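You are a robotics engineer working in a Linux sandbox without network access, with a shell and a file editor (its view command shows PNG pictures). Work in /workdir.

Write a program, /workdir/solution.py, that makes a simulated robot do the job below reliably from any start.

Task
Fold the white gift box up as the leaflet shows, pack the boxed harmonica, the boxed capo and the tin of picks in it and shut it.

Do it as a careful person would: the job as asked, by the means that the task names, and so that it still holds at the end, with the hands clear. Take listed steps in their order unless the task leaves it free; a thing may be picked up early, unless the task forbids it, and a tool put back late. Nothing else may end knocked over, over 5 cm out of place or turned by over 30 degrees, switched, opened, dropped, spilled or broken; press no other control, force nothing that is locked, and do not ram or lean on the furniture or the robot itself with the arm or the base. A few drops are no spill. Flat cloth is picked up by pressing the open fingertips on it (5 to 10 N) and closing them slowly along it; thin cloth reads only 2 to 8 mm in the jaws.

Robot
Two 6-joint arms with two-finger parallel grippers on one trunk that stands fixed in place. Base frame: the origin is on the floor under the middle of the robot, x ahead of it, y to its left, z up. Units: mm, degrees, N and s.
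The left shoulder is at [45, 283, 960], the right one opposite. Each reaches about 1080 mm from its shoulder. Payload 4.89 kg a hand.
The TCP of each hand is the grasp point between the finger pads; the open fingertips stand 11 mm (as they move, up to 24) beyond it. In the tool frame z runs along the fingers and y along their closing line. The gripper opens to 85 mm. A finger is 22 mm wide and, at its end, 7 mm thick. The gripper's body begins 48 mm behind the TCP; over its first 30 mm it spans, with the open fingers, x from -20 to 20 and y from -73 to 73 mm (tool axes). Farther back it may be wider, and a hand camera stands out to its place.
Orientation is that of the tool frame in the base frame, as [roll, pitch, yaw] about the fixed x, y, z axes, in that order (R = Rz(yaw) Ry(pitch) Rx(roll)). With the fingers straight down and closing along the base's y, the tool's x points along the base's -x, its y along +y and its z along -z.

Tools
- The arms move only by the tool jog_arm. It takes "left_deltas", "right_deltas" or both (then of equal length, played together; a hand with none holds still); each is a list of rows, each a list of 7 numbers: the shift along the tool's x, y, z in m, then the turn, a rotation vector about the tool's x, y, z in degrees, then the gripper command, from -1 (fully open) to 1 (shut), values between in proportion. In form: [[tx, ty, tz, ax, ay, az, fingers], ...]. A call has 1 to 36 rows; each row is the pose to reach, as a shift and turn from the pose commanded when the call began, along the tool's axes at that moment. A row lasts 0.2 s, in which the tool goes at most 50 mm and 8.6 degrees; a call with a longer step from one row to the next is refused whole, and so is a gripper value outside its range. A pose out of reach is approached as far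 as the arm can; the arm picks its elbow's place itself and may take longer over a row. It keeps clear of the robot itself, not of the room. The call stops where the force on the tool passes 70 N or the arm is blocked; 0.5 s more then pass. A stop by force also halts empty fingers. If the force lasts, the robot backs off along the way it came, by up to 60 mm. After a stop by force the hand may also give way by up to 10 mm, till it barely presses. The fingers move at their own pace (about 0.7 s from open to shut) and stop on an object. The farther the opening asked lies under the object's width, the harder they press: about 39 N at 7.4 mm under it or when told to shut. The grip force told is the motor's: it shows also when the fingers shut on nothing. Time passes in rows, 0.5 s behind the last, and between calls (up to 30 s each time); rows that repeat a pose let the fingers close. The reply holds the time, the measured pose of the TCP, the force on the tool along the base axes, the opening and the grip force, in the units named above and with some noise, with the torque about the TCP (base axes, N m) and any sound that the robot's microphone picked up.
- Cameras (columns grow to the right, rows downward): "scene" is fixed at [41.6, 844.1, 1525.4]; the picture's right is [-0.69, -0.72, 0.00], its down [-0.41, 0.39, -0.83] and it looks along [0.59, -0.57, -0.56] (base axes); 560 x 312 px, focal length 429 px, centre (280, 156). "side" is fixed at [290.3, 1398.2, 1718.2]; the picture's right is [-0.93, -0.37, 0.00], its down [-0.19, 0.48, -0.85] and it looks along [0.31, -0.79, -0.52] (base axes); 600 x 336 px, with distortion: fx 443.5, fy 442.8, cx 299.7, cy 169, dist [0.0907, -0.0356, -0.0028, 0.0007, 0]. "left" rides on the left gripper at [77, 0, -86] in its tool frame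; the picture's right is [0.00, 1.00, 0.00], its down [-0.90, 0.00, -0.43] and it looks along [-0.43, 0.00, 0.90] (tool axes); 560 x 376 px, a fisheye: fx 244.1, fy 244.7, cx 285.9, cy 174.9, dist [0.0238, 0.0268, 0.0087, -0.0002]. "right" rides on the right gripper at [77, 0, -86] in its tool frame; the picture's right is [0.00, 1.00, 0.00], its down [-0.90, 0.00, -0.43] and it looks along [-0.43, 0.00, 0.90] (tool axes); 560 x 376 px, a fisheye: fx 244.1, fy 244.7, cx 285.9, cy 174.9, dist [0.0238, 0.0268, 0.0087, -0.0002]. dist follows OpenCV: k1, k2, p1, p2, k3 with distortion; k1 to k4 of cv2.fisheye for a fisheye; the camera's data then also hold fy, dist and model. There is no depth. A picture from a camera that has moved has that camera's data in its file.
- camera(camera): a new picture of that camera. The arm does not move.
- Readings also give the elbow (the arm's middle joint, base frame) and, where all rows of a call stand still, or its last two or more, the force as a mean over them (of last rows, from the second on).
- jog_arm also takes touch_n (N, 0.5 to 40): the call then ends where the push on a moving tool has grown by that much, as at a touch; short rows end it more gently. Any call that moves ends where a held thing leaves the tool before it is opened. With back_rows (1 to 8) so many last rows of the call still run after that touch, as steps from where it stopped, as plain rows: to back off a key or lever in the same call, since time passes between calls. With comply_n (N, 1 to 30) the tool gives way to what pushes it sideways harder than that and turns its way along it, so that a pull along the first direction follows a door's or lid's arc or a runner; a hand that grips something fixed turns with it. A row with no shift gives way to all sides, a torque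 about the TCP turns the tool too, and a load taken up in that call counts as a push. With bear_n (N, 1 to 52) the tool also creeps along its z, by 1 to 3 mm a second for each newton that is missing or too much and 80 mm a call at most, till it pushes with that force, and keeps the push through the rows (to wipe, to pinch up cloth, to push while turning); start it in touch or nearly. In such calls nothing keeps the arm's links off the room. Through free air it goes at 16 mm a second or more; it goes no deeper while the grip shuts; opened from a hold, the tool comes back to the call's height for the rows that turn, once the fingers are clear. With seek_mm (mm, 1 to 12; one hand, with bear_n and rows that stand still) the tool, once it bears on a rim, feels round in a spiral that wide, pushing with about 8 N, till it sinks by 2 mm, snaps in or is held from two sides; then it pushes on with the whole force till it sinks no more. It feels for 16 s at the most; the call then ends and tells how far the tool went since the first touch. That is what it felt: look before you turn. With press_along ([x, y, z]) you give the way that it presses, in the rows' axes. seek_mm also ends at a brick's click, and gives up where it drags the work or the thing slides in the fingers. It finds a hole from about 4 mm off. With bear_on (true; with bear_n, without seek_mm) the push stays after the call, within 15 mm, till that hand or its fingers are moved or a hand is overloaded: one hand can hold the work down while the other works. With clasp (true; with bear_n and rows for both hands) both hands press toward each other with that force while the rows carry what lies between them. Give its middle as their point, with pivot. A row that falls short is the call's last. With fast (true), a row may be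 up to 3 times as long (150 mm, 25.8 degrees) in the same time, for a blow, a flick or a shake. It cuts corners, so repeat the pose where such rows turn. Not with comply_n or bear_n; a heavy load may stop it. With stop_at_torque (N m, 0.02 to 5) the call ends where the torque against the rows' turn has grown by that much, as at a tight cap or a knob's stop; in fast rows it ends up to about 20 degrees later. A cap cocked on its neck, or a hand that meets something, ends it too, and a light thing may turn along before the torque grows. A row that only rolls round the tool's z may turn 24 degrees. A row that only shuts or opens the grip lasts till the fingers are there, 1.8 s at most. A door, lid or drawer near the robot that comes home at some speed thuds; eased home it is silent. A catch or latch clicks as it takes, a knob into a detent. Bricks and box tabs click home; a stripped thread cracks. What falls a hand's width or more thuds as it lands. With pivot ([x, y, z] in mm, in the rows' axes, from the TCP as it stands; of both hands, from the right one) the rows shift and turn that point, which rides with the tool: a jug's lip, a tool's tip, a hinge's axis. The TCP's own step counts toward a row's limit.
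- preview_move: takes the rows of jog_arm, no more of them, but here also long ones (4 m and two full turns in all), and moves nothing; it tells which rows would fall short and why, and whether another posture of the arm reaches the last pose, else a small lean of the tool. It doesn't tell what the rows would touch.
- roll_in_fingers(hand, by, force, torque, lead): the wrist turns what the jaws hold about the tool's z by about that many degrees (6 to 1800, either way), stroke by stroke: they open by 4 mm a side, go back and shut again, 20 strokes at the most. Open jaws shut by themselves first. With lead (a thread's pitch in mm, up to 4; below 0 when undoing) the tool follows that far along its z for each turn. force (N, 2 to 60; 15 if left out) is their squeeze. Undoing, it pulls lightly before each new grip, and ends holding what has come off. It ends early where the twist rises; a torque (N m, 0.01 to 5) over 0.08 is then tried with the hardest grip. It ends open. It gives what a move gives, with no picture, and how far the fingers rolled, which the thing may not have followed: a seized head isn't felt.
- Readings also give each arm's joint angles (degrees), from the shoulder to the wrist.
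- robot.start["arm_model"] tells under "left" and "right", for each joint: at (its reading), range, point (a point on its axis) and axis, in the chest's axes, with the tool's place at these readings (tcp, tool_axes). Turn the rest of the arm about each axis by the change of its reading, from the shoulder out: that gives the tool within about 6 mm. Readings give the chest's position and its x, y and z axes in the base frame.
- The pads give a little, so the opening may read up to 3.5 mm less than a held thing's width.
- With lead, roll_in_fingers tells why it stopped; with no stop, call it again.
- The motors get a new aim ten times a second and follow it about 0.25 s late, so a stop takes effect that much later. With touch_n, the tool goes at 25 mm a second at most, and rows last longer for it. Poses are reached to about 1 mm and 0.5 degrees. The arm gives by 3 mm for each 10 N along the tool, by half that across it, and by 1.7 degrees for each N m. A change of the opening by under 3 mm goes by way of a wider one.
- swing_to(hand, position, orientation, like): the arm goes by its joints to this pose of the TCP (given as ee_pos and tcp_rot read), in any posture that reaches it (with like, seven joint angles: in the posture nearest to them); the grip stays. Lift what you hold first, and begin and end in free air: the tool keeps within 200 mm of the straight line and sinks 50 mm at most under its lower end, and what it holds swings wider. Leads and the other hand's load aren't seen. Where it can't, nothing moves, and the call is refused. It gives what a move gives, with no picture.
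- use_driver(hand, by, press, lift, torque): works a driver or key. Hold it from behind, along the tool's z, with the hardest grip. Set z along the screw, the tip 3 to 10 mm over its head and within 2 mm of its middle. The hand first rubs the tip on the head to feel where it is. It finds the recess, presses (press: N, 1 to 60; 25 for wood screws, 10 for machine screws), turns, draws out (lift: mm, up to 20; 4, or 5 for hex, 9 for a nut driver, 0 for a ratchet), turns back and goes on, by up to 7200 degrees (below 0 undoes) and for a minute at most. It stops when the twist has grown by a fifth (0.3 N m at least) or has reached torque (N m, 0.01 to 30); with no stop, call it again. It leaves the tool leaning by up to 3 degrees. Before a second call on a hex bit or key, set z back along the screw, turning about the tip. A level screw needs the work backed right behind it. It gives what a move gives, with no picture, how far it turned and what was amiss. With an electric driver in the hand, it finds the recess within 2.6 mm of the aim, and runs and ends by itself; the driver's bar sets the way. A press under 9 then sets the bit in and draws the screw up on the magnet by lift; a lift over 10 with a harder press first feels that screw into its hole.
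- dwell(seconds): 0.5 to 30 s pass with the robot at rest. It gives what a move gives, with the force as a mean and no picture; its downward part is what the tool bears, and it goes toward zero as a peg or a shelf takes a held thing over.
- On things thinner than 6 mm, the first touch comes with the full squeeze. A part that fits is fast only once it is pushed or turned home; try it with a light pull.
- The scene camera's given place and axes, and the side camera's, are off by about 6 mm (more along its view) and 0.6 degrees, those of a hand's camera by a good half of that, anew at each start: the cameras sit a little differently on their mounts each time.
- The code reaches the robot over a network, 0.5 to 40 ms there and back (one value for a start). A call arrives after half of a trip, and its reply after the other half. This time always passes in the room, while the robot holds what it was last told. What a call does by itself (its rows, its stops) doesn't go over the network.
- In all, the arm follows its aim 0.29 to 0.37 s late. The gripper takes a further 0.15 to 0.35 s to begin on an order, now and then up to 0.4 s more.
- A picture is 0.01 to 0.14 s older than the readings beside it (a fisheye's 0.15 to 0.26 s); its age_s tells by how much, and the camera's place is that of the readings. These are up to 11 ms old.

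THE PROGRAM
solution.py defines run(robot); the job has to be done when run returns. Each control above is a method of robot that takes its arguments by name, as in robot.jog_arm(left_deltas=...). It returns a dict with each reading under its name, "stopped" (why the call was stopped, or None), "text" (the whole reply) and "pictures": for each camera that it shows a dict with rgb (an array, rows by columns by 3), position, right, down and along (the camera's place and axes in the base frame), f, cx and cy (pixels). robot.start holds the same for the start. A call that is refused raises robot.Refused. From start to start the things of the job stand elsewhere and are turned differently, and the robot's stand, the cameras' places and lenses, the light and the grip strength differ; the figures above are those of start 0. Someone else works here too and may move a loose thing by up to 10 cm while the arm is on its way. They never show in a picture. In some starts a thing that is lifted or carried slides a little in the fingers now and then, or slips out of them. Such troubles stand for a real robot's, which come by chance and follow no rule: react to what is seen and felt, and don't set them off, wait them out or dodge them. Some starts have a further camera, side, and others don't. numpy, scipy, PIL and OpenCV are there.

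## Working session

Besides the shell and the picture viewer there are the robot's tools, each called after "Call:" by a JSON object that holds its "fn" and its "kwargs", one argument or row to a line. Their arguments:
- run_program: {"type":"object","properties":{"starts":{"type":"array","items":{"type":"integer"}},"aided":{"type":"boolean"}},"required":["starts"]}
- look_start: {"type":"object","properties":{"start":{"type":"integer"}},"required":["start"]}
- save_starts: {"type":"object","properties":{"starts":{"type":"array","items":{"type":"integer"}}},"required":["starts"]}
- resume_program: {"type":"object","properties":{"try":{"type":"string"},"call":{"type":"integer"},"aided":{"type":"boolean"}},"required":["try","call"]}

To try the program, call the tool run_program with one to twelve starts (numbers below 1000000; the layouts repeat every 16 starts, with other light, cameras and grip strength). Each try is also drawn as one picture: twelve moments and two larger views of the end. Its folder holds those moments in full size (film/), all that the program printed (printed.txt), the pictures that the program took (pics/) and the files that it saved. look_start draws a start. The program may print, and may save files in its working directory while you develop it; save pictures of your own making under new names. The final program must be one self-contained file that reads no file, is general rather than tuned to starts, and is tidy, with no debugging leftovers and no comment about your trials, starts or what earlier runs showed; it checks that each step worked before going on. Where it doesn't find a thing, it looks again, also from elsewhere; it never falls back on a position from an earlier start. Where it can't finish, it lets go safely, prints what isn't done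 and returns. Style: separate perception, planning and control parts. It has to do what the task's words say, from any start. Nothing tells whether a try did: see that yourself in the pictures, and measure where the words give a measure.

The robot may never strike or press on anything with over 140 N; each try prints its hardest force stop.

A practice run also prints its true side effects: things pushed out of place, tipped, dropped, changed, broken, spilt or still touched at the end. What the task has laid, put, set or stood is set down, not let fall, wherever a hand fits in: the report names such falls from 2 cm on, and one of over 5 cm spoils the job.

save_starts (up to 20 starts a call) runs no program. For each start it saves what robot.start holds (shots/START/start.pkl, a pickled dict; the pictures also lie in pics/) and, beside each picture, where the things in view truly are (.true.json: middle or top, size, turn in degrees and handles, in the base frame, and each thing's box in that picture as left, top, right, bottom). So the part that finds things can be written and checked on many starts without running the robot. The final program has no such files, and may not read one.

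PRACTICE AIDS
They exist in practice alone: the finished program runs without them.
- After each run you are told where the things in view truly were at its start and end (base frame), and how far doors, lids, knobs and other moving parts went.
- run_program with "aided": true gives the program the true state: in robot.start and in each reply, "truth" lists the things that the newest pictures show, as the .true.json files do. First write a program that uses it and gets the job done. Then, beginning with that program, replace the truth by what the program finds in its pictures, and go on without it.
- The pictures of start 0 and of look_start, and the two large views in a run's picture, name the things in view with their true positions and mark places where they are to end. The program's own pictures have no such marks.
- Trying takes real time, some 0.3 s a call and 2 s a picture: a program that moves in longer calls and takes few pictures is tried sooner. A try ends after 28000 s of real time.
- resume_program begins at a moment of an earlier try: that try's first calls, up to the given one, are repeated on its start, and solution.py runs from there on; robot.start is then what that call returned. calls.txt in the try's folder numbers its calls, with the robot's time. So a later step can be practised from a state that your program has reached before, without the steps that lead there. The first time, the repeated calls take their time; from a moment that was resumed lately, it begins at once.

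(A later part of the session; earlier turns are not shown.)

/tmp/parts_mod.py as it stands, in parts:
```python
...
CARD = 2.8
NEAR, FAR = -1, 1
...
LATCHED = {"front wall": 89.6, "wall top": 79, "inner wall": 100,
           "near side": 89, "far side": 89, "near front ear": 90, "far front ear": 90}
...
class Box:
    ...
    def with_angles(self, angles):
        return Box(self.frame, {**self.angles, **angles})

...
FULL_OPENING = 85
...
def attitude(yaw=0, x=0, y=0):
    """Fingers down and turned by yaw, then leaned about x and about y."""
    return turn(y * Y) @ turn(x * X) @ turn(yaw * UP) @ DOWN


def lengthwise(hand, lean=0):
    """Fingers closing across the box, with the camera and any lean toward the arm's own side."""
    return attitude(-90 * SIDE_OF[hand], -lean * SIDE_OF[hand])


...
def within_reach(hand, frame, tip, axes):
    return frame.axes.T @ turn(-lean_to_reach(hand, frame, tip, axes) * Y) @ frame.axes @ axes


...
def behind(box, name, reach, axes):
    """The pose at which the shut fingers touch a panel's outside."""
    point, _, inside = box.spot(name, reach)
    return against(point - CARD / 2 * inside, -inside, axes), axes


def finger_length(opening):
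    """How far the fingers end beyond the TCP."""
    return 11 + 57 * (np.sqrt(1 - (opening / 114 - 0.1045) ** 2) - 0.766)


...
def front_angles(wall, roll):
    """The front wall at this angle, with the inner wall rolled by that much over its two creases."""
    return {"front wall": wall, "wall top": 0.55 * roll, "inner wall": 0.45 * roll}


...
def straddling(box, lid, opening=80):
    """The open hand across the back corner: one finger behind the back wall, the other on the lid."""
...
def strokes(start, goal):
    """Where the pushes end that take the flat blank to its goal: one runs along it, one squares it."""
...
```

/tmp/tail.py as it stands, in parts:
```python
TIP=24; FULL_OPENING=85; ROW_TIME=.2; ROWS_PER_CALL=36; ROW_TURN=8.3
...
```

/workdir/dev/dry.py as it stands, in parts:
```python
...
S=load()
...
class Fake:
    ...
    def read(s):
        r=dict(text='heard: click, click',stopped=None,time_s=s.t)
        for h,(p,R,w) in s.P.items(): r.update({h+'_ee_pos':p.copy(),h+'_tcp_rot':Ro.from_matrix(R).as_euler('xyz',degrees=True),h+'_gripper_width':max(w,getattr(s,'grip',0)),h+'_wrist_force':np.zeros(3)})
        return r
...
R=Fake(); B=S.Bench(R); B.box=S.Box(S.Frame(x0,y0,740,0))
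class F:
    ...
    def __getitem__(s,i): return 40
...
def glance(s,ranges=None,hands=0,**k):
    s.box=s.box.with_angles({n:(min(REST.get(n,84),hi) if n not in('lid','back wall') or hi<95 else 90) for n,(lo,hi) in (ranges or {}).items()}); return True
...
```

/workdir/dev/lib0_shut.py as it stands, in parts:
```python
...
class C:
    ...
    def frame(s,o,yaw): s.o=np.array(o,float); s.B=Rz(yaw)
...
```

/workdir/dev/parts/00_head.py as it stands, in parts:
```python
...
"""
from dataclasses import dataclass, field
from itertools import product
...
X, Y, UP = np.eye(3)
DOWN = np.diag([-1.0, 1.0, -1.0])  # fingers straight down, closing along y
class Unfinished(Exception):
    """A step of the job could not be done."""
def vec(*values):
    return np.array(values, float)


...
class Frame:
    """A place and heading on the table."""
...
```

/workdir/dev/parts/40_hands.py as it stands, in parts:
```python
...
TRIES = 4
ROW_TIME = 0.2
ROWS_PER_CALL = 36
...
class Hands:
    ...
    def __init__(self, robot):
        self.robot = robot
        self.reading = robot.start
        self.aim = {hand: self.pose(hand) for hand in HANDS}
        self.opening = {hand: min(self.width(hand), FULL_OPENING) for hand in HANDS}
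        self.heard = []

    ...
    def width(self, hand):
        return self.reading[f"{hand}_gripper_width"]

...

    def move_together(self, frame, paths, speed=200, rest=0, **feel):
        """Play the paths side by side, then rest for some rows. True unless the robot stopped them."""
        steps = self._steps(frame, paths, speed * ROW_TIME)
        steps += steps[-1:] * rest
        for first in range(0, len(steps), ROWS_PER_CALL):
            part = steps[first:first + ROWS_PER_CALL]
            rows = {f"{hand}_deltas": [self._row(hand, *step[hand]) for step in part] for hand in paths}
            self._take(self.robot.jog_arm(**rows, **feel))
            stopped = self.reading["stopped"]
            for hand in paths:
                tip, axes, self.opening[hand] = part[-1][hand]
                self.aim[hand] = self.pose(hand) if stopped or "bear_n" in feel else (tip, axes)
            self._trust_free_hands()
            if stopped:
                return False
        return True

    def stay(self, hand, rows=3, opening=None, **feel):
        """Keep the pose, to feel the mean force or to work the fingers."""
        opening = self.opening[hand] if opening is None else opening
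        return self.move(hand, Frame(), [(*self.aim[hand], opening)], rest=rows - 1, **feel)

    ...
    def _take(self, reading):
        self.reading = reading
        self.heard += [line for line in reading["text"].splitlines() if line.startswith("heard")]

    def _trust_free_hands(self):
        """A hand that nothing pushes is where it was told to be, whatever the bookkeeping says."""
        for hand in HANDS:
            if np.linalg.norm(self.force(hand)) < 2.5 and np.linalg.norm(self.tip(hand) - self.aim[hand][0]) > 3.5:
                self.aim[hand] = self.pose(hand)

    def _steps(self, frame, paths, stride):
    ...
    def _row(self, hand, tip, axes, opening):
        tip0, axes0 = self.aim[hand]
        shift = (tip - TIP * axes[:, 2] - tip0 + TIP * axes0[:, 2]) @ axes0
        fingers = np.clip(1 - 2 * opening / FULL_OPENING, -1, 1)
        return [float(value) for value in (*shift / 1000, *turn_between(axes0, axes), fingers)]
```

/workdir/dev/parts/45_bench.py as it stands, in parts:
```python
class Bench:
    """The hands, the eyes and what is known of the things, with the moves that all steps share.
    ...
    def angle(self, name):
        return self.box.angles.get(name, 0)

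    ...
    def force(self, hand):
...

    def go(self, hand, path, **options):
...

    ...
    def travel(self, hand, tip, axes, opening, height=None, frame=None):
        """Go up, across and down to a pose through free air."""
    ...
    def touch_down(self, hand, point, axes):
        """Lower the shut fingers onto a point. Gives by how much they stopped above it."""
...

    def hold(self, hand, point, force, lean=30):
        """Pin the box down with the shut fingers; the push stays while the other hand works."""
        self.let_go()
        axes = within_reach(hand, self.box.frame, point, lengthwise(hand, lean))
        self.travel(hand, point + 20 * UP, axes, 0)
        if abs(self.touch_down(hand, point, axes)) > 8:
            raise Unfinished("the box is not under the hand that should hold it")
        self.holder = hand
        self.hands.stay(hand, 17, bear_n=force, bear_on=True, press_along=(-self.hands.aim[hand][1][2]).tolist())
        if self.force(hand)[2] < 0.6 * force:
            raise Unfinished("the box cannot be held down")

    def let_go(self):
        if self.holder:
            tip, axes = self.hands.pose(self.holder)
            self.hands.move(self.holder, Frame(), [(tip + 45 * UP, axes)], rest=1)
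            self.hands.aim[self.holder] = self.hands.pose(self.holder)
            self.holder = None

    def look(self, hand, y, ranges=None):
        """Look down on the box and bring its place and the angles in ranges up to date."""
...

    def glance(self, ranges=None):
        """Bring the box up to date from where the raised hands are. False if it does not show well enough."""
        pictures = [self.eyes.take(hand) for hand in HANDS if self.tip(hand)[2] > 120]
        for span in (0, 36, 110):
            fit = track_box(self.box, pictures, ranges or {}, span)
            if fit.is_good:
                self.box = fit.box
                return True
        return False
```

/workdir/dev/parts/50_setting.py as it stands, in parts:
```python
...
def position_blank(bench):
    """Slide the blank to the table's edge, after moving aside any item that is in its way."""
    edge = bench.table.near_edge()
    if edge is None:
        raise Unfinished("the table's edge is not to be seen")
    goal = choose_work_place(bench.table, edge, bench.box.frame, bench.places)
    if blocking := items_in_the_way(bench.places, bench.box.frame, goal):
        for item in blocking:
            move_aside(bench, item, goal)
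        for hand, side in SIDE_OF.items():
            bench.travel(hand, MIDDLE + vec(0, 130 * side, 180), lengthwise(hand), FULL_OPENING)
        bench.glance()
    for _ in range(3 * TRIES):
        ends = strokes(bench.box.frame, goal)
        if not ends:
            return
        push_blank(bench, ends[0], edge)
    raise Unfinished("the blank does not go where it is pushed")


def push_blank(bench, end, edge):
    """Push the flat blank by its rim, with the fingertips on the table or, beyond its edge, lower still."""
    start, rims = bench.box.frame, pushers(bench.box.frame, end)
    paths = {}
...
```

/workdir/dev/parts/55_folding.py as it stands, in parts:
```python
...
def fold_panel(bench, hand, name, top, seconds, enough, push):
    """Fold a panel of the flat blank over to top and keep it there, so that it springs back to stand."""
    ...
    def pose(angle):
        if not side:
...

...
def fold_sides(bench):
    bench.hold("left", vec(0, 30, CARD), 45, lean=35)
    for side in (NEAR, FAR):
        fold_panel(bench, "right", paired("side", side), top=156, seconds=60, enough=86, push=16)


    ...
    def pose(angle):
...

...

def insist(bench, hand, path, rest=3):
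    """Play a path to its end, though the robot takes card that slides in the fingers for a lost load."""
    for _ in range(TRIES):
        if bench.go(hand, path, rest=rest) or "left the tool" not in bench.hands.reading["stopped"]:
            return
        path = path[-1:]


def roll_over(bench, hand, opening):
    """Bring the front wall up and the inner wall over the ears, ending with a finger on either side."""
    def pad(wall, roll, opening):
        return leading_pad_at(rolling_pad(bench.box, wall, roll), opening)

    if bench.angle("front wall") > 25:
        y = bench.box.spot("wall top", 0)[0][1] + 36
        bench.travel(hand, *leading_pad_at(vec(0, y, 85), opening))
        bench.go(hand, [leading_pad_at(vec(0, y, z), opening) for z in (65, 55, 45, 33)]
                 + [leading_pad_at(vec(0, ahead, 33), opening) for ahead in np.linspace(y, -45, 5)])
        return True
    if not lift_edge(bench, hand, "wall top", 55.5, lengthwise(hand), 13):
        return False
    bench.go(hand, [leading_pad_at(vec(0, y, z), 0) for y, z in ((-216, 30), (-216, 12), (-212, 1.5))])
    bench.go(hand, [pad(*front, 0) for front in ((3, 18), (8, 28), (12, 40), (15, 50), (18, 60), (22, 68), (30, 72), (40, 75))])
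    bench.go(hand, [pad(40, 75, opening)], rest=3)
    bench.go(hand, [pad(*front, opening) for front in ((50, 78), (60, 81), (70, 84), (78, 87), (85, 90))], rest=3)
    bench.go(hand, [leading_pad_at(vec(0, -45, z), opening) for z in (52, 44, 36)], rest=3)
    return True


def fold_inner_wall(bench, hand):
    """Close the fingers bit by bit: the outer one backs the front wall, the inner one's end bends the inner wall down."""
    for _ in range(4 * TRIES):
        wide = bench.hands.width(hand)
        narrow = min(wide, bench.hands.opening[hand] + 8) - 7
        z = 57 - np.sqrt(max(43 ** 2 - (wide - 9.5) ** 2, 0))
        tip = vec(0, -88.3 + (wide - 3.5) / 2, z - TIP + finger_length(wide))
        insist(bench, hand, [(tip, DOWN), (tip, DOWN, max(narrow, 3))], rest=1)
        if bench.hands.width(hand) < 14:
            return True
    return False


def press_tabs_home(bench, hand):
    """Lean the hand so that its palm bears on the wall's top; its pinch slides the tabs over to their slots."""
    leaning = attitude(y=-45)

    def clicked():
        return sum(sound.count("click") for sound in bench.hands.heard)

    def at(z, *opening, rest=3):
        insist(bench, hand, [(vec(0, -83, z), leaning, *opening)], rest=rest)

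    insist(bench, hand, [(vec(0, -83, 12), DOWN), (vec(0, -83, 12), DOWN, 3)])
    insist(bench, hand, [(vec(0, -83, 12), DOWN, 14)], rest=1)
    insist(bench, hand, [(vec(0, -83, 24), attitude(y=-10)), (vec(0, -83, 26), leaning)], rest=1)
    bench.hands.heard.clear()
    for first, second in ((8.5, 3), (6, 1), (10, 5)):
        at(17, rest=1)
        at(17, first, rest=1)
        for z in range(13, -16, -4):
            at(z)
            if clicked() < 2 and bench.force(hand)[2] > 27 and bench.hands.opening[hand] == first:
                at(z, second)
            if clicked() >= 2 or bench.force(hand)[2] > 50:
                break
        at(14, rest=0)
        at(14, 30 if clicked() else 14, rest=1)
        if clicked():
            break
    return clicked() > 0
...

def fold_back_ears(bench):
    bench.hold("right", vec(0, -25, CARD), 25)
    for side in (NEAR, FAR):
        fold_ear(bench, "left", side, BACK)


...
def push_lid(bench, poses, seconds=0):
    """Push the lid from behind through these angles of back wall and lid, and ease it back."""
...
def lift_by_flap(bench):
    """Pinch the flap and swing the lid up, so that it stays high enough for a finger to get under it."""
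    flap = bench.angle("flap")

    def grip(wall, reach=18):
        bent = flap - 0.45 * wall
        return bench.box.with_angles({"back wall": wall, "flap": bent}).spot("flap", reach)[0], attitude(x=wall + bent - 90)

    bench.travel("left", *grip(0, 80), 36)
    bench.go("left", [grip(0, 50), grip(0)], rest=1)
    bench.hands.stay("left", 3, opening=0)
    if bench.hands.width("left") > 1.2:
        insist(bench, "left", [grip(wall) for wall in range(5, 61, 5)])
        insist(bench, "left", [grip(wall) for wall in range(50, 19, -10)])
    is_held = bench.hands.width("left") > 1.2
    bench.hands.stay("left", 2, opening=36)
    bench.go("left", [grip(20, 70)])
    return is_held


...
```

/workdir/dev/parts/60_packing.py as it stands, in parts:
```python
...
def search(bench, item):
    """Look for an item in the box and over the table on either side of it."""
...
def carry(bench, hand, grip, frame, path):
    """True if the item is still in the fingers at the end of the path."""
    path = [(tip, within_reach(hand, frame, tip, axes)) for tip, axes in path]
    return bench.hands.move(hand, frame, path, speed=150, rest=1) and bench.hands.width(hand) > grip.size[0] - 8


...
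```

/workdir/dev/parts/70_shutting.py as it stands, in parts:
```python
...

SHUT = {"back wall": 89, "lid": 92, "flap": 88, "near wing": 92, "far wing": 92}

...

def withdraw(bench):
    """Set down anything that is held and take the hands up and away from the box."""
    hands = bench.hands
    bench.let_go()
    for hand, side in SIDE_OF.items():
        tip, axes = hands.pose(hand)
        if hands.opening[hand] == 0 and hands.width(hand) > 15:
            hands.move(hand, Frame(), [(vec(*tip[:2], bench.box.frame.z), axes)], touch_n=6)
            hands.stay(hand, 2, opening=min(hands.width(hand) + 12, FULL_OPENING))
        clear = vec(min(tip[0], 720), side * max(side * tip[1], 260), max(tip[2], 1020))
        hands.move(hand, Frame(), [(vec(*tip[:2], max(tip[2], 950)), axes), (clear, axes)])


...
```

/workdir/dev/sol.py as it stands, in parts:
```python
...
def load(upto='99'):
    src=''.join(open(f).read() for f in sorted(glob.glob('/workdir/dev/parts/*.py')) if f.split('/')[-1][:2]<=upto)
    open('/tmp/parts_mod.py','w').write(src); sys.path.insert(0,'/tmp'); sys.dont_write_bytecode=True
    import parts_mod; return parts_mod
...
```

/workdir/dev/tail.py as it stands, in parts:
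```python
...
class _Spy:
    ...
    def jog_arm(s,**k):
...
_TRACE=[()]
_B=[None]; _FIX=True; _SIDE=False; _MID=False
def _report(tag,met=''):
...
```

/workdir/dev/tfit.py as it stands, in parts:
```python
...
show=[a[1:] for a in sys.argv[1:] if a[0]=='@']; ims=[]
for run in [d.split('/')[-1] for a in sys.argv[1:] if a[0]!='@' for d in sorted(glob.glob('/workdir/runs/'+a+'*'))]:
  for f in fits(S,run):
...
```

View /workdir/v/a.png

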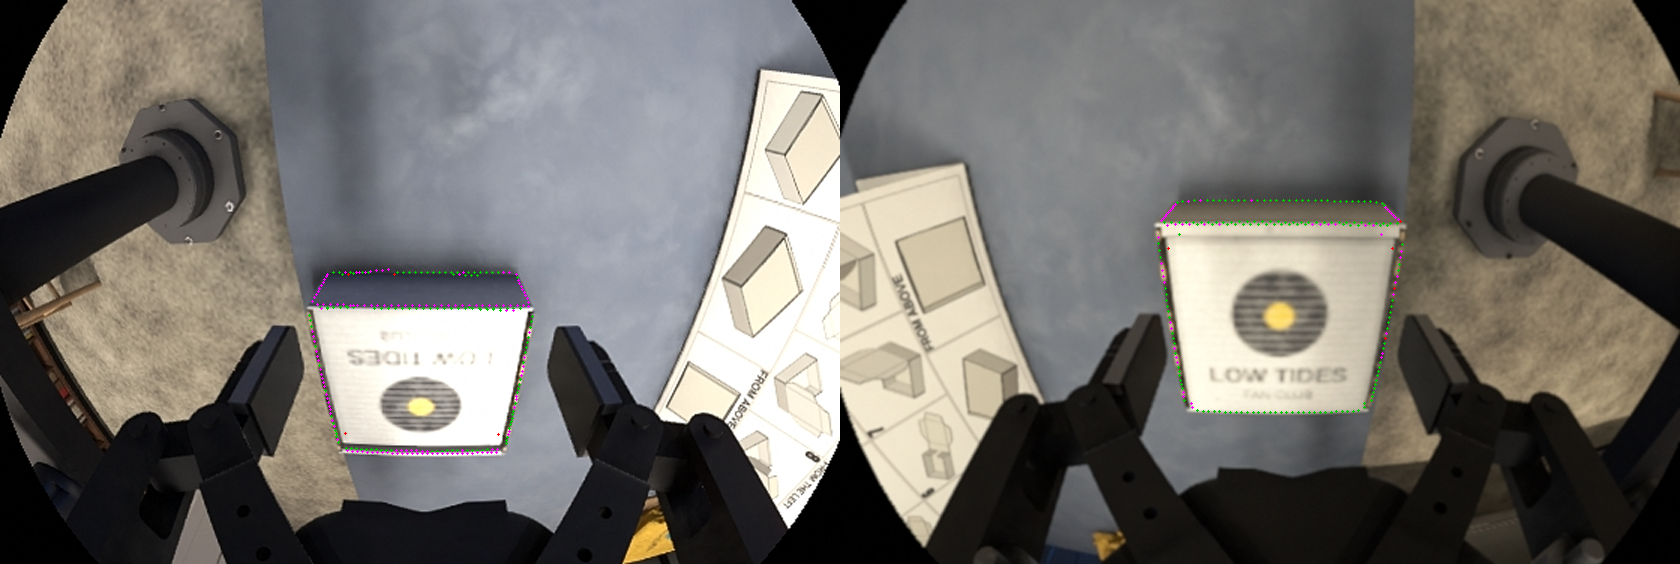

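```bash
cd /workdir; python3 - <<'E'
import re
def sub(p,a,b,n=1):
    p='/workdir/dev/parts/'+p; s=open(p).read(); assert a in s,(p,a); open(p,'w').write(s.replace(a,b) if n==0 else s.replace(a,b,n))
def between(p,a,b,new):
    p='/workdir/dev/parts/'+p; s=open(p).read(); i=s.index(a); j=s.index(b,i); open(p,'w').write(s[:i]+new+s[j:])
sub('00_head.py','from dataclasses','import re\nfrom dataclasses')
between('40_hands.py','    def move_together(','    def stay(','''    def move_together(self, frame, paths, speed=200, rest=0, carrying=False, **feel):
        """Play the paths side by side, then rest for some rows. True unless a touch or a lost load ended them."""
        steps = self._steps(frame, paths, speed * ROW_TIME)
        steps += steps[-1:] * rest
        while steps:
            part = steps[:ROWS_PER_CALL]
            rows = {f"{hand}_deltas": [self._row(hand, *step[hand]) for step in part] for hand in paths}
            self._take(self.robot.jog_arm(**rows, **feel))
            stopped = self.reading["stopped"]
            for hand in paths:
                tip, axes, self.opening[hand] = part[-1][hand]
                self.aim[hand] = self.pose(hand) if stopped or "bear_n" in feel else (tip, axes)
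            self._trust_free_hands()
            if not stopped:
                steps = steps[ROWS_PER_CALL:]
            elif "left the tool" in stopped and not carrying:  # only card that slid off the fingers
                played = re.search(r"in row (\\d+)", self.reading["text"])
                steps = steps[int(played[1]) if played else len(part):] or steps[-1:]
                steps = self._steps(Frame(), {hand: [step[hand] for step in steps] for hand in paths}, 1.1 * speed * ROW_TIME)
            else:
                return False
        return True

''')
between('55_folding.py','def insist(','def roll_over(','')
between('55_folding.py','def fold_inner_wall(','def fold_back_ears(','''def fold_inner_wall(bench, hand):
    """Close the fingers bit by bit: the outer one backs the front wall, the inner one's end bends the inner wall down."""
    for _ in range(4 * TRIES):
        wide = bench.hands.width(hand)
        if wide < 14:
            return True
        z = 57 - np.sqrt(max(43 ** 2 - (wide - 9.5) ** 2, 0))
        tip = vec(0, -88.3 + (wide - 3.5) / 2, z - TIP + finger_length(wide))
        bench.go(hand, [(tip, DOWN), (tip, DOWN, max(min(wide - 7, bench.hands.opening[hand]), 3))], rest=1)
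    return False


def press_tabs_home(bench, hand):
    """Lean the hand so that its palm bears on the wall's top, while its pinch brings the tabs over their slots."""
    leaning = attitude(y=-45)

    def at(z, *opening, rest=3):
        bench.go(hand, [(vec(0, -83, z), leaning, *opening)], rest=rest)

    for opening in (3, 14):
        bench.go(hand, [(vec(0, -83, 12), DOWN), (vec(0, -83, 12), DOWN, opening)], rest=2)
    bench.go(hand, [(vec(0, -83, 24), attitude(y=-10)), (vec(0, -83, 26), leaning)], rest=1)
    for loose, tight in ((8.5, 3), (6, 1), (10, 5)):
        at(17, rest=1)
        at(17, loose, rest=1)
        for z in range(13, -16, -4):
            at(z)
            if bench.hands.clicks < 2 and bench.force(hand)[2] > 29 and bench.hands.opening[hand] == loose:
                at(z, tight)
            if bench.hands.clicks >= 2 or bench.force(hand)[2] > 50:
                break
        at(14, rest=0)
        if bench.hands.clicks:
            return
        at(14, 14, rest=1)


def lock_front(bench):
    """Stand the front wall up and roll the inner wall over the ears until its tabs click into the floor."""
    for attempt in range(TRIES + 1):
        bench.hands.clicks = 0
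        if attempt:
            bench.hold("left", vec(0, 30, CARD), 45, lean=35)
        if roll_over(bench, "right", 44):
            if fold_inner_wall(bench, "right"):
                press_tabs_home(bench, "right")
            tip, axes = bench.hands.pose("right", bench.box.frame)
            bench.hands.stay("right", 2, opening=max(bench.hands.width("right") + 4, 30))
            bench.go("right", [(vec(*tip[:2], 90), axes)])
            bench.box = bench.box.with_angles(LATCHED if bench.hands.clicks else front_angles(52, 108))
        bench.look("right", -80, {"front wall": (0, 96)})
        if bench.hands.clicks and bench.angle("front wall") > 70:
            bench.box = bench.box.with_angles(LATCHED)
            return
    raise Unfinished("the tabs of the front wall do not catch")


''')
sub('55_folding.py','''        insist(bench, "left", [grip(wall) for wall in range(5, 61, 5)])
        insist(bench, "left", [grip(wall) for wall in range(50, 19, -10)])
''','''        bench.go("left", [grip(wall) for wall in range(5, 61, 5)], rest=3)
        bench.go("left", [grip(wall) for wall in range(50, 19, -10)], rest=3)
''')
sub('55_folding.py','''    bench.hold("left", vec(0, 30, CARD), 45, lean=35)
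    for side in (NEAR, FAR):
        fold_panel(bench, "right"''','''    for side in (NEAR, FAR):
        fold_panel(bench, "right"''')
sub('40_hands.py','self.heard = []','self.clicks = 0')
sub('40_hands.py','''self.heard += [line for line in reading["text"].splitlines() if line.startswith("heard")]''','''self.clicks += sum(line.count("click") for line in reading["text"].splitlines() if line.startswith("heard"))''')
between('45_bench.py','    def hold(','    def let_go(','''    def hold(self, hand, point, force, lean=30):
        """Pin the box down with the shut fingers; the push stays while the other hand works."""
        for _ in range(TRIES):
            self.let_go()
            axes = within_reach(hand, self.box.frame, point, lengthwise(hand, lean))
            self.travel(hand, point + 26 * UP, axes, 0)
            self.holder = hand
            if abs(self.touch_down(hand, point, axes)) < 5.5:
                self.hands.stay(hand, 17, bear_n=force, bear_on=True, press_along=(-self.hands.aim[hand][1][2]).tolist())
                if self.force(hand)[2] > 0.6 * force:
                    return
            self.let_go()
            self.look(hand, point[1])
        raise Unfinished("the box cannot be held down")

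''')
sub('45_bench.py','def glance(self, ranges=None):','def glance(self, ranges=None, share=0):')
sub('45_bench.py','            if fit.is_good:','            if fit.is_good and fit.share > share:')
between('50_setting.py','    for _ in range(3 * TRIES):\n        ends','    raise Unfinished("the blank does not go','''    for _ in range(3 * TRIES):
        if ends := strokes(bench.box.frame, goal):
            push_blank(bench, ends[0], edge)
            continue
        placed = bench.box.frame
        bench.hold("left", vec(0, 30, CARD), 45, lean=35)
        bench.look("right", -60)
        if np.linalg.norm(bench.box.frame.origin - placed.origin) < 5 and abs(bench.box.frame.yaw) < 2.5:
            return
        bench.let_go()
''')
sub('50_setting.py','"""Slide the blank to the table\'s edge, after moving aside any item that is in its way."""','"""Move aside any item that is in the way, slide the blank to the table\'s edge and pin it there."""')
sub('60_packing.py','speed=150, rest=1) and','speed=150, rest=1, carrying=True) and')
between('70_shutting.py','SHUT = {','def withdraw(','''SHUT = {"back wall": 89, "lid": 92, "flap": 88}


def tuck_flap(bench):
    """The left hand braces the back wall and lowers the lid while the right one leads the flap in."""
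    tip, axes, opening = straddling(bench.box, 45)
    bench.travel("left", tip + vec(0, 170, 25), axes, opening)
    bench.go("left", [(tip + vec(0, y, z), axes) for y, z in ((150, 10), (110, 5), (60, 7), (30, 6), (10, 2), (0, 0))]
             + [straddling(bench.box, lid) for lid in (50, 55)], rest=2)
    bench.let_go()
    tucking = lengthwise("left", -50)

    def on_flap(lid, flap):
        return behind(bench.box.with_angles({"back wall": 90, "lid": lid, "flap": flap}), "flap", 24, tucking)

    bench.go("right", [(vec(0, -135, 90), lengthwise("right", 35)), (vec(0, -135, 100), attitude(0, 45)), (vec(0, -135, 100), tucking)])
    bench.go("left", [straddling(bench.box, lid) for lid in (60, 65)], rest=2)
    bench.go("right", [on_flap(65, flap) for flap in (30, 45, 60, 75, 90, 100, 112)], rest=2)
    tip = on_flap(75.5, 113)[0]
    stages = [(lid, on_flap(min(lid, 75.5), 113)[0]) for lid in (70, 74, 78, 82)] + [(84, tip - 6 * Y), (88, tip - 20 * Y)]
    for lid, tip in stages:
        bench.hands.move_together(bench.box.frame, {"left": [straddling(bench.box, lid)], "right": [(tip, tucking)]}, rest=3)
        if bench.force("left")[2] > 8:
            break
    bench.go("right", [(vec(0, -105, tip[2]), tucking), (vec(0, -125, 110), tucking)], rest=3)
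    return bench.force("left")[2] < 8


def press_lid(bench):
    """Press the lid home near its front; the touch is too light to crush a flap that sits on the wall."""
    pressing = lengthwise("left", -25)
    bench.go("right", [(vec(0, -60, 115), pressing), (vec(0, -60, 85), pressing)])
    bench.touch_down("right", vec(0, -60, 54), pressing)
    bench.go("right", [(vec(0, -60, 115), pressing), (vec(0, -140, 130), pressing)])


def stays_shut(bench):
    """Take the left hand off the lid and look at the box from both ends."""
    tip, axes = bench.hands.pose("left", bench.box.frame)
    bench.go("left", [(tip + vec(0, y, z), axes) for y, z in ((10, 12), (60, 45), (150, 70), (210, 130))])
    bench.box = bench.box.with_angles(SHUT)
    bench.travel("left", vec(0, 240, 200), lengthwise("left"), FULL_OPENING)
    bench.travel("right", vec(0, -90, 160), lengthwise("right"), FULL_OPENING)
    return bench.glance(share=0.52) and bench.angle("back wall") + bench.angle("lid") > 175


def shut(bench):
    """Crease the lid, lower it with the wings and the flap inside, and see that it stays down."""
    wall_top = vec(0, -84, 48)
    bench.hold("right", wall_top, 15, lean=35)
    push_lid(bench, [(wall, 0) for wall in range(25, 91, 13)] + [(90, lid) for lid in range(8, 49, 8)], 30)
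    bench.box = bench.box.with_angles({"back wall": 45, "lid": 23})
    for _ in range(TRIES):
        if tuck_flap(bench):
            press_lid(bench)
        if stays_shut(bench):
            return
        bench.box = bench.box.with_angles({"back wall": 47, "lid": 45, "flap": 65})
        bench.look("right", -90, {"lid": (20, 70)})
        bench.hold("right", wall_top, 15, lean=35)
    raise Unfinished("the lid does not stay shut")


''')
E
grep -n "insist\|heard" dev/parts/*.py dev/tail.py; sed -n 1,60p dev/dry.py; grep -h "left the tool" runs/046*/log.txt | head -2; sed -n 1,40p dev/mock.py
```

```text
dev/parts/40_hands.py:76:        self.clicks += sum(line.count("click") for line in reading["text"].splitlines() if line.startswith("heard"))
# dry run: ideal robot, canned perception. prints per step the worst clearances
import sys; sys.path.insert(0,'/workdir/dev')
from sol import *; import kin, inspect
from scipy.spatial.transform import Rotation as Ro
from scipy.spatial import cKDTree
S=load()
x0=float(sys.argv[1]); y0=float(sys.argv[2]); steps=[int(a) for a in sys.argv[3:]] or range(2,len(S.STEPS))
REST={'near side':88,'far side':88,'near wing':98,'far wing':98,'flap':68,'front wall':90,'back wall':38,'lid':0}
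grid=S.level_grid(np.arange(-140,140,6.),np.arange(-210,350,6.),0).reshape(-1,3); num=S.BLANK.panel_at(grid); grid=grid[num>=0]; num=num[num>=0]
class Fake:
    class Refused(Exception): pass
    def __init__(s):
        s.P={'left':[np.array([x0,y0+204,944.]),S.lengthwise('left'),85],'right':[np.array([x0,y0-56,944.]),S.lengthwise('right'),85]}; s.t=0; s.start=s.read(); s.W={}; s.n=0; s.grip=0
    def read(s):
        r=dict(text='heard: click, click',stopped=None,time_s=s.t)
        for h,(p,R,w) in s.P.items(): r.update({h+'_ee_pos':p.copy(),h+'_tcp_rot':Ro.from_matrix(R).as_euler('xyz',degrees=True),h+'_gripper_width':max(w,getattr(s,'grip',0)),h+'_wrist_force':np.zeros(3)})
        return r
    def dwell(s,seconds): s.t+=seconds; return s.read()
    def jog_arm(s,**k):
        s.n+=1; P0={h:list(v) for h,v in s.P.items()}; n=len(k.get('left_deltas') or k['right_deltas']); assert n<=36
        who='/'.join(f.function for f in inspect.stack()[2:7] if f.function not in('move','move_together','go','stay','<module>'))
        tree=cKDTree(B.box.frame.to_base(B.box.place(num,grid)))
        for i in range(n):
            for h in S.HANDS:
                if h+'_deltas' in k:
                    r=k[h+'_deltas'][i]; p,R,_=P0[h]; q=[p+R@np.array(r[:3])*1000,R@S.turn(r[3:6]),(1-r[6])*42.5]
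                    assert np.linalg.norm(q[0]-s.P[h][0])<50 and np.linalg.norm(S.turn_between(s.P[h][1],q[1]))<8.6,(who,i); s.P[h]=q
            c=kin.check(*s.P['left'],*s.P['right']); v=dict(gap=c['gap'],reach=min(c['ml'],c['mr']),low=c['low'],q7=175-max(abs(c['q7l']),abs(c['q7r'])),q6=90-max(abs(c['q6l']-90),abs(c['q6r']-90)))
            for h in S.HANDS:
                if h+'_deltas' in k:
                    H,A,_,_=kin.body(h,*s.P[h]); H=H if 'travel' in who else H[H[:,3]>10]; A=np.vstack([H,A]); d,j=tree.query(A[:,:3]); m=(d-A[:,3]).argmin()
                    key='travel' if 'travel' in who else 'body'; v[key]=min(v.get(key,999),(d-A[:,3]).min()); pan=list(S.PANELS)[num[j[m]]]
            for a,b in v.items():
                if b<LIM[a] and b<s.W.get((a,who),(999,))[0]: s.W[a,who]=(round(b),s.n,pan if a in('body','travel') else '',*[B.box.frame.from_base(s.P[h][0]+24*s.P[h][1][:,2]).round().astype(int).tolist() for h in S.HANDS])
        s.t+=.2*n+.6; return s.read()
LIM=dict(gap=25,reach=5,low=25,q7=8,q6=15,body=4,travel=4)
R=Fake(); B=S.Bench(R); B.box=S.Box(S.Frame(x0,y0,740,0))
class F:
    def __matmul__(s,o): return 15
    def __getitem__(s,i): return 40
S.Bench.force=lambda s,h:F()
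def glance(s,ranges=None,hands=0,**k):
    s.box=s.box.with_angles({n:(min(REST.get(n,84),hi) if n not in('lid','back wall') or hi<95 else 90) for n,(lo,hi) in (ranges or {}).items()}); return True
S.Bench.glance=glance; S.Eyes.take=lambda s,h:None
B.places={S.TIN:S.Sighting(S.Frame(x0+60,400,740,20),S.TIN.size),S.HARMONICA:S.Sighting(S.Frame(x0-30,380,740,130),S.HARMONICA.size),S.CAPO:S.Sighting(S.Frame(x0+30,-380,740,-50),S.CAPO.size)}
class T:
    def room_without(s,*a): return lambda p:np.full(len(p),50.)
    def forget(s,p): pass
B.table=T()
def find_item(p,item,level):
    R.grip=item.size[0]
    return B.places[item] if level<741 else S.Sighting(B.box.frame.moved(*S.PACKED_AT[item]),item.size)
S.find_item=find_item
for i,(name,step) in enumerate(S.STEPS):
    if i<2: continue
    if i>max(steps): break
    R.W={}; R.grip=0; step(B)
    if i in steps:
        print(i,name,round(R.t),R.n)
        for k,v in R.W.items(): print('    ',*k,*v)
  #109 320.8 r [ -0.3 -68.5  28.6] F[-0.4 -1.4 -0.1] w36 stopped in row 2 (right hand): the held thing left the tool
  #117 327.9 r [ -0.2 -75.6  19.5] F[-0.4 -1.   0. ] w21 stopped in row 2 (right hand): the held thing left the tool
# dry run: no physics, catches slips of the pen and hand-to-hand clearance
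import sys,pickle,numpy as np,runpy
from scipy.spatial.transform import Rotation as Rot
class Mock:
    class Refused(Exception): pass
    def __init__(s,st): s.start=st; s.s={k:v for k,v in st.items() if k!='pictures'}
    def jog_arm(s,**k):
        r=dict(s.s); r['text']=''; r['stopped']=None
        for h in ('left','right'):
            d=k.get(h+'_deltas')
            if d:
                assert len(d)<=36
                a=np.array([[0]*6]+[x[:6] for x in d]); assert np.linalg.norm(np.diff(a[:,:3],axis=0),axis=1).max()<=.05
                R=Rot.from_euler('xyz',r[h+'_tcp_rot'],degrees=True)
                r[h+'_ee_pos']=list(np.array(r[h+'_ee_pos'])+R.apply(d[-1][:3])*1000)
                r[h+'_tcp_rot']=list((R*Rot.from_rotvec(d[-1][3:6],degrees=True)).as_euler('xyz',degrees=True))
                r[h+'_gripper_width']=(1-d[-1][6])*42.5
        s.s=r; return r
    def dwell(s,seconds): return s.s
    def camera(s,camera): return dict(truth=[],pictures=s.start['pictures'])
if __name__=='__main__':
    runpy.run_path('/workdir/solution.py')['run'](Mock(pickle.load(open('/workdir/shots/3/start.pkl','rb'))))
```

```bash
cd /workdir; sed -i 's/point, axes)) < 5.5:/point, axes)) < 4.5:/' dev/parts/45_bench.py; python3 - <<'E'
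p='/workdir/dev/dry.py'; s=open(p).read()
s=s.replace("R.W={}; R.grip=0; step(B)","R.W={}; R.grip=2.8\n    if i==2: B.hold('left',S.vec(0,30,2.8),45,lean=35)\n    step(B)")
s=s.replace("S.Bench.glance=glance;","_td=S.Bench.touch_down; S.Bench.touch_down=lambda *a:0*_td(*a)\nS.Bench.glance=glance;")
s=s.replace("def __getitem__(s,i): return 40","def __getitem__(s,i): return 0 if inspect.stack()[1].function=='tuck_flap' else 40")
open(p,'w').write(s)
E
python3 dev/dry.py 817 -80 4 7 8 9 2>&1 | cut -c1-170; python3 dev/dry.py 669 -100 4 7 8 9 2>&1 | cut -c1-170
```

```text
4 the front wall 253 65
     body at/press_tabs_home/lock_front 1 62 near front ear [0, 30, 3] [0, -83, 14]
7 the back wall 424 134
     body push_lid/raise_back_wall -7 133 flap [0, 268, 53] [0, -25, 2]
8 packing 491 167
9 shutting the lid 590 192
     body push_lid/shut -13 172 flap [0, 212, 137] [0, -84, 48]
     body tuck_flap/shut -37 178 flap [0, 51, 55] [0, -135, 100]
     body stays_shut/shut -25 190 flap [0, 136, 91] [0, -140, 130]
withdraw {}
4 the front wall 253 65
     body at/press_tabs_home/lock_front 1 62 near front ear [0, 30, 3] [0, -83, 14]
7 the back wall 424 134
     body push_lid/raise_back_wall -7 133 flap [0, 268, 53] [0, -25, 2]
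8 packing 491 167
9 shutting the lid 590 192
     body push_lid/shut -13 172 flap [0, 212, 137] [0, -84, 48]
     body tuck_flap/shut -37 178 flap [0, 51, 55] [0, -135, 100]
     body stays_shut/shut -25 190 flap [0, 136, 91] [0, -140, 130]
withdraw {}
```

```bash
cd /workdir; sed -i 's/_B=\[None\]; _FIX=True/_B=[None]; _FIX=False/' dev/tail.py; cat > dev/sum.py <<'E'
# sum.py RUN : one compact summary per start
import sys,glob,re
for d in sorted(glob.glob('/workdir/runs/'+sys.argv[1]+'*'),key=lambda d:int(d.split('start')[1])):
    try: L=open(d+'/log.txt').read().split('\n')
    except Exception: print(d,'no log'); continue
    out=[]; step=None; looks={}; bad=[]; t={}
    for l in L:
        if l.startswith('== '): step=l.split()[1]; looks[step]=0
        m=re.match(r'  #(\d+) ([\d.]+)',l)
        if m: t[step]=float(m[2])
        if m and ('passed its limit' in l or 'blocked' in l or 'fell short' in l or 'thud' in l or 'short' in l): bad.append('%s:#%s %s'%(step,m[1],l.split('w')[-1][-70:] if 0 else re.sub(r'.*\] w\d+','',l)[:70]))
        if l.startswith(('LOOK','RISE')):
            looks[step]+=1; e=re.search(r'err\(([^)]*)\)',l); n=l.split()[1]
            if e:
                x,y,a=map(float,e[1].split())
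                if max(abs(x),abs(y))>2.5 or abs(a)>1.4: bad.append('%s:%s err %s'%(step,n,e[1]))
            sh=re.findall(r'(\d+)/(0\.\d\d)',l)
            if sh and (len(sh)>1 or float(sh[-1][1])<.55): bad.append('%s:%s fit %s'%(step,n,','.join('/'.join(s) for s in sh)))
            off=[k+'='+a+'/'+b for k,a,b in re.findall(r'(\w+)=(-?\d+)/(-?\d+)',l) if abs(int(a)-int(b))>8 and not('e' in k and int(a)<0)]
            if off: bad.append('%s:%s %s'%(step,n,' '.join(off)))
    print(d.split('/')[-1],open(d+'/printed.txt').read().strip().replace('\n',' | ')[-150:] if 'FAIL' in open(d+'/printed.txt').read() else 'OK %.0fs'%max(t.values()),'looks',' '.join('%s:%d'%kv for kv in looks.items()))
    if bad: print('     ','; '.join(bad)[:int(sys.argv[2]) if len(sys.argv)>2 else 420])
E
dev/b
```

```text
(no output)
```

Call:
{"fn": "run_program", "kwargs": {
  "starts": [2,3,4,6,7,8,9,10,11,12,13,14],
  "aided": true
}}

```text
start 2: the program ran to its end; ended at 728 s after 293 calls; force stops 0; side effects: none; picture: runs/048_start2/film.png
truly, at the start (base frame, mm): white gift box middle [757.0, -132.0, 741.0], turned 5.0 degrees; boxed harmonica middle [740.0, 423.0, 750.0], turned -166.0 degrees; white gift box inside top [756.0, -130.0, 743.0], turned 5.0 degrees; boxed capo middle [777.0, -374.0, 749.0], turned 135.0 degrees; tin of picks middle [921.0, 388.0, 748.0], turned 145.0 degrees; white gift box left front ear middle [659.0, -254.0, 741.0], turned to -0.0 degrees (shut 90.0, open 0.0); white gift box inner wall middle [773.0, -304.0, 741.0], turned to -0.0 degrees (shut 90.0, open 0.0); white gift box wall top middle [770.0, -274.0, 741.0], turned to -0.0 degrees (shut 90.0, open 0.0); white gift box front wall middle [767.0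, -245.0, 741.0], turned to -0.0 degrees (shut 90.0, open 0.0); white gift box lid flap middle [727.0, 192.0, 741.0], turned to -0.0 degrees (shut 90.0, open 0.0); white gift box left lid wing middle [639.0, 83.0, 741.0], turned to 0.0 degrees (shut 90.0, open 0.0); white gift box left side middle [649.0, -142.0, 741.0], turned to 0.0 degrees (shut 90.0, open 0.0); white gift box right front ear middle [875.0, -234.0, 741.0], turned to -0.0 degrees (shut 90.0, open 0.0); white gift box lid middle [736.0, 89.0, 741.0], turned to 0.0 degrees (shut 90.0, open 0.0); white gift box right side middle [864.0, -122.0, 741.0], turned to -0.0 degrees (shut 90.0, open 0.0); white gift box left back ear middle [639.0, -30.0, 741.0], turned to 0.0 degrees (shut 90.0, open 0.0)
truly, at the end (base frame, mm): white gift box middle [722.0, -77.0, 741.0], turned -1.0 degrees; boxed harmonica middle [694.0, -77.0, 753.0], turned 179.0 degrees; white gift box inside top [722.0, -75.0, 743.0], turned -1.0 degrees; boxed capo middle [747.0, -105.0, 752.0], turned 180.0 degrees; white gift box wall top middle [721.0, -160.0, 795.0], turned to 82.5 degrees (shut 90.0, open 0.0); white gift box front wall middle [721.0, -163.0, 768.0], turned to 89.5 degrees (shut 90.0, open 0.0); white gift box lid flap middle [721.0, -152.0, 771.0], turned to 87.1 degrees (shut 90.0, open 0.0); white gift box inner wall middle [721.0, -156.0, 769.0], turned to 96.7 degrees (shut 90.0, open 0.0); white gift box left front ear middle [668.0, -160.0, 768.0], turned to 89.6 degrees (shut 90.0, open 0.0); white gift box right front ear middle [773.0, -161.0, 768.0], turned to 89.6 degrees (shut 90.0, open 0.0); white gift box lid middle [722.0, -70.0, 794.0], turned to 92.7 degrees (shut 90.0, open 0.0); white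 gift box left lid wing middle [646.0, -72.0, 773.0], turned to 94.7 degrees (shut 90.0, open 0.0); white gift box right lid wing middle [797.0, -74.0, 773.0], turned to 94.4 degrees (shut 90.0, open 0.0); white gift box left side middle [640.0, -76.0, 768.0], turned to 89.6 degrees (shut 90.0, open 0.0); white gift box right side middle [803.0, -77.0, 768.0], turned to 89.6 degrees (shut 90.0, open 0.0); white gift box back wall middle [722.0, 11.0, 768.0], turned to 87.7 degrees (shut 90.0, open 0.0)
truly, parts that move: white gift box left front ear turns from 90 (shut) to 0 (open) degrees: -0 at the start, -41.7 to 157.6 on the way, 89.6 at the end; white gift box inner wall turns from 90 (shut) to 0 (open) degrees: -0 at the start, -0 to 125 on the way, 96.7 at the end; white gift box wall top turns from 90 (shut) to 0 (open) degrees: -0 at the start, -0 to 84.5 on the way, 82.5 at the end; white gift box front wall turns from 90 (shut) to 0 (open) degrees: -0 at the start, -0.1 to 90.5 on the way, 89.5 at the end; white gift box lid flap turns from 90 (shut) to 0 (open) degrees: -0 at the start, -0 to 138 on the way, 87.1 at the end; white gift box left lid wing turns from 90 (shut) to 0 (open) degrees: 0 at the start, 0 to 167.1 on the way, 94.7 at the end; white gift box left side turns from 90 (shut) to 0 (open) degrees: 0 at the start, 0 to 149.9 on the way, 89.6 at the end; white gift box right front ear turns from 90 (shut) to 0 (open) degrees: -0 at the start, -27.9 to 155.5 on the way, 89.6 at the end
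OK 0:25s 1:86s 2:254s 3:286s 4:352s 5:399s 6:495s 7:537s 8:622s 9:725s

start 3: the program ran to its end; ended at 760 s after 309 calls; force stops 0; side effects: none; picture: runs/048_start3/film.png
truly, at the start (base frame, mm): white gift box middle [755.0, -102.0, 741.0], turned 2.0 degrees; boxed harmonica middle [786.0, 318.0, 750.0], turned -90.0 degrees; white gift box inside top [755.0, -100.0, 743.0], turned 2.0 degrees; boxed capo middle [643.0, -340.0, 749.0], turned 12.0 degrees; tin of picks middle [680.0, 300.0, 748.0], turned 13.0 degrees; white gift box lid flap middle [746.0, 223.0, 741.0], turned to -0.0 degrees (shut 90.0, open 0.0); white gift box lid middle [749.0, 119.0, 741.0], turned to 0.0 degrees (shut 90.0, open 0.0); white gift box left lid wing middle [651.0, 120.0, 741.0], turned to 0.0 degrees (shut 90.0, open 0.0); white gift box left front ear middle [650.0, -217.0, 741.0], turned to -0.0 degrees (shut 90.0, open 0.0); white gift box right lid wing middle [846.0, 125.0, 741.0], turned to 0.0 degrees (shut 90.0, open 0.0); white gift box wall top middle [759.0, -245.0, 741.0], turned to -0.0 degrees (shut 90.0, open 0.0); white gift box inner wall middle [760.0, -274.0, 741.0], turned to -0.0 degrees (shut 90.0, open 0.0); white gift box front wall middle [758.0, -215.0, 741.0], turned to -0.0 degrees (shut 90.0, open 0.0); white gift box left side middle [647.0, -105.0, 741.0], turned to -0.0 degrees (shut 90.0, open 0.0); white gift box back wall middle [752.0, 11.0, 741.0], turned to -0.0 degrees (shut 90.0, open 0.0); white gift box left back ear middle [644.0, 8.0, 741.0], turned to 0.0 degrees (shut 90.0, open 0.0)
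truly, at the end (base frame, mm): white gift box middle [672.0, -54.0, 741.0], turned 0.0 degrees; boxed harmonica middle [644.0, -54.0, 753.0], turned 180.0 degrees; white gift box inside top [672.0, -52.0, 743.0], turned 0.0 degrees; boxed capo middle [699.0, -84.0, 752.0], turned 0.0 degrees; tin of picks middle [694.0, -9.0, 751.0], turned 0.0 degrees; white gift box wall top middle [672.0, -137.0, 795.0], turned to 78.1 degrees (shut 90.0, open 0.0); white gift box front wall middle [672.0, -141.0, 768.0], turned to 89.6 degrees (shut 90.0, open 0.0); white gift box inner wall middle [672.0, -134.0, 770.0], turned to 101.0 degrees (shut 90.0, open 0.0); white gift box right front ear middle [724.0, -137.0, 768.0], turned to 89.6 degrees (shut 90.0, open 0.0); white gift box left front ear middle [619.0, -137.0, 768.0], turned to 89.6 degrees (shut 90.0, open 0.0); white gift box lid flap middle [672.0, -129.0, 766.0], turned to 85.6 degrees (shut 90.0, open 0.0); white gift box lid middle [672.0, -47.0, 791.0], turned to 94.3 degrees (shut 90.0, open 0.0); white gift box right lid wing middle [747.0, -50.0, 771.0], turned to 94.9 degrees (shut 90.0, open 0.0); white gift box left lid wing middle [597.0, -49.0, 770.0], turned to 94.2 degrees (shut 90.0, open 0.0); white gift box right side middle [754.0, -54.0, 768.0], turned to 89.6 degrees (shut 90.0, open 0.0); white gift box left side middle [590.0, -53.0, 768.0], turned to 89.6 degrees (shut 90.0, open 0.0)
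truly, parts that move: white gift box lid flap turns from 90 (shut) to 0 (open) degrees: -0 at the start, -0 to 135.3 on the way, 85.6 at the end; white gift box lid turns from 90 (shut) to 0 (open) degrees: 0 at the start, -0.7 to 94.3 on the way, 94.3 at the end; white gift box left lid wing turns from 90 (shut) to 0 (open) degrees: 0 at the start, 0 to 166.2 on the way, 94.2 at the end; white gift box left front ear turns from 90 (shut) to 0 (open) degrees: -0 at the start, -27.9 to 157.4 on the way, 89.6 at the end; white gift box right lid wing turns from 90 (shut) to 0 (open) degrees: 0 at the start, 0 to 167.2 on the way, 94.9 at the end; white gift box wall top turns from 90 (shut) to 0 (open) degrees: -0 at the start, -0 to 80.4 on the way, 78.1 at the end; white gift box inner wall turns from 90 (shut) to 0 (open) degrees: -0 at the start, -0 to 123.9 on the way, 101 at the end; white gift box front wall turns from 90 (shut) to 0 (open) degrees: -0 at the start, -0.1 to 90.5 on the way, 89.6 at the end
OK 0:24s 1:87s 2:255s 3:288s 4:354s 5:401s 6:496s 7:540s 8:653s 9:757s

start 4: the program ran to its end; ended at 707 s after 275 calls; force stops 0; side effects: none; picture: runs/048_start4/film.png
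truly, at the start (base frame, mm): white gift box middle [801.0, -156.0, 741.0], turned -7.0 degrees; boxed harmonica middle [715.0, 382.0, 750.0], turned 169.0 degrees; white gift box inside top [801.0, -154.0, 743.0], turned -7.0 degrees; boxed capo middle [801.0, -462.0, 749.0], turned 113.0 degrees; tin of picks middle [926.0, 396.0, 748.0], turned 33.0 degrees; white gift box left front ear middle [680.0, -255.0, 741.0], turned to -0.0 degrees (shut 90.0, open 0.0); white gift box left side middle [693.0, -143.0, 741.0], turned to -0.0 degrees (shut 90.0, open 0.0); white gift box left lid wing middle [730.0, 79.0, 741.0], turned to 0.0 degrees (shut 90.0, open 0.0); white gift box lid flap middle [839.0, 166.0, 741.0], turned to -0.0 degrees (shut 90.0, open 0.0); white gift box wall top middle [784.0, -298.0, 741.0], turned to -0.0 degrees (shut 90.0, open 0.0); white gift box inner wall middle [781.0, -327.0, 741.0], turned to -0.0 degrees (shut 90.0, open 0.0); white gift box front wall middle [787.0, -269.0, 741.0], turned to -0.0 degrees (shut 90.0, open 0.0); white gift box lid middle [827.0, 64.0, 741.0], turned to 0.0 degrees (shut 90.0, open 0.0); white gift box left back ear middle [707.0, -32.0, 741.0], turned to 0.0 degrees (shut 90.0, open 0.0); white gift box back wall middle [814.0, -44.0, 741.0], turned to -0.0 degrees (shut 90.0, open 0.0); white gift box right lid wing middle [924.0, 56.0, 741.0], turned to 0.0 degrees (shut 90.0, open 0.0)
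truly, at the end (base frame, mm): white gift box middle [775.0, -80.0, 741.0], turned -1.0 degrees; boxed harmonica middle [747.0, -79.0, 753.0], turned 178.0 degrees; white gift box inside top [775.0, -79.0, 743.0], turned -1.0 degrees; boxed capo middle [800.0, -110.0, 752.0], turned 179.0 degrees; tin of picks middle [795.0, -37.0, 751.0], turned -90.0 degrees; white gift box wall top middle [774.0, -164.0, 795.0], turned to 78.9 degrees (shut 90.0, open 0.0); white gift box left front ear middle [722.0, -163.0, 768.0], turned to 89.6 degrees (shut 90.0, open 0.0); white gift box front wall middle [774.0, -167.0, 768.0], turned to 89.6 degrees (shut 90.0, open 0.0); white gift box inner wall middle [774.0, -160.0, 770.0], turned to 100.2 degrees (shut 90.0, open 0.0); white gift box lid flap middle [774.0, -156.0, 766.0], turned to 86.4 degrees (shut 90.0, open 0.0); white gift box right front ear middle [827.0, -164.0, 768.0], turned to 89.6 degrees (shut 90.0, open 0.0); white gift box lid middle [775.0, -74.0, 791.0], turned to 93.6 degrees (shut 90.0, open 0.0); white gift box left lid wing middle [700.0, -76.0, 770.0], turned to 94.4 degrees (shut 90.0, open 0.0); white gift box left side middle [694.0, -79.0, 768.0], turned to 89.6 degrees (shut 90.0, open 0.0); white gift box right lid wing middle [851.0, -78.0, 770.0], turned to 94.1 degrees (shut 90.0, open 0.0); white gift box right side middle [857.0, -81.0, 768.0], turned to 89.6 degrees (shut 90.0, open 0.0)
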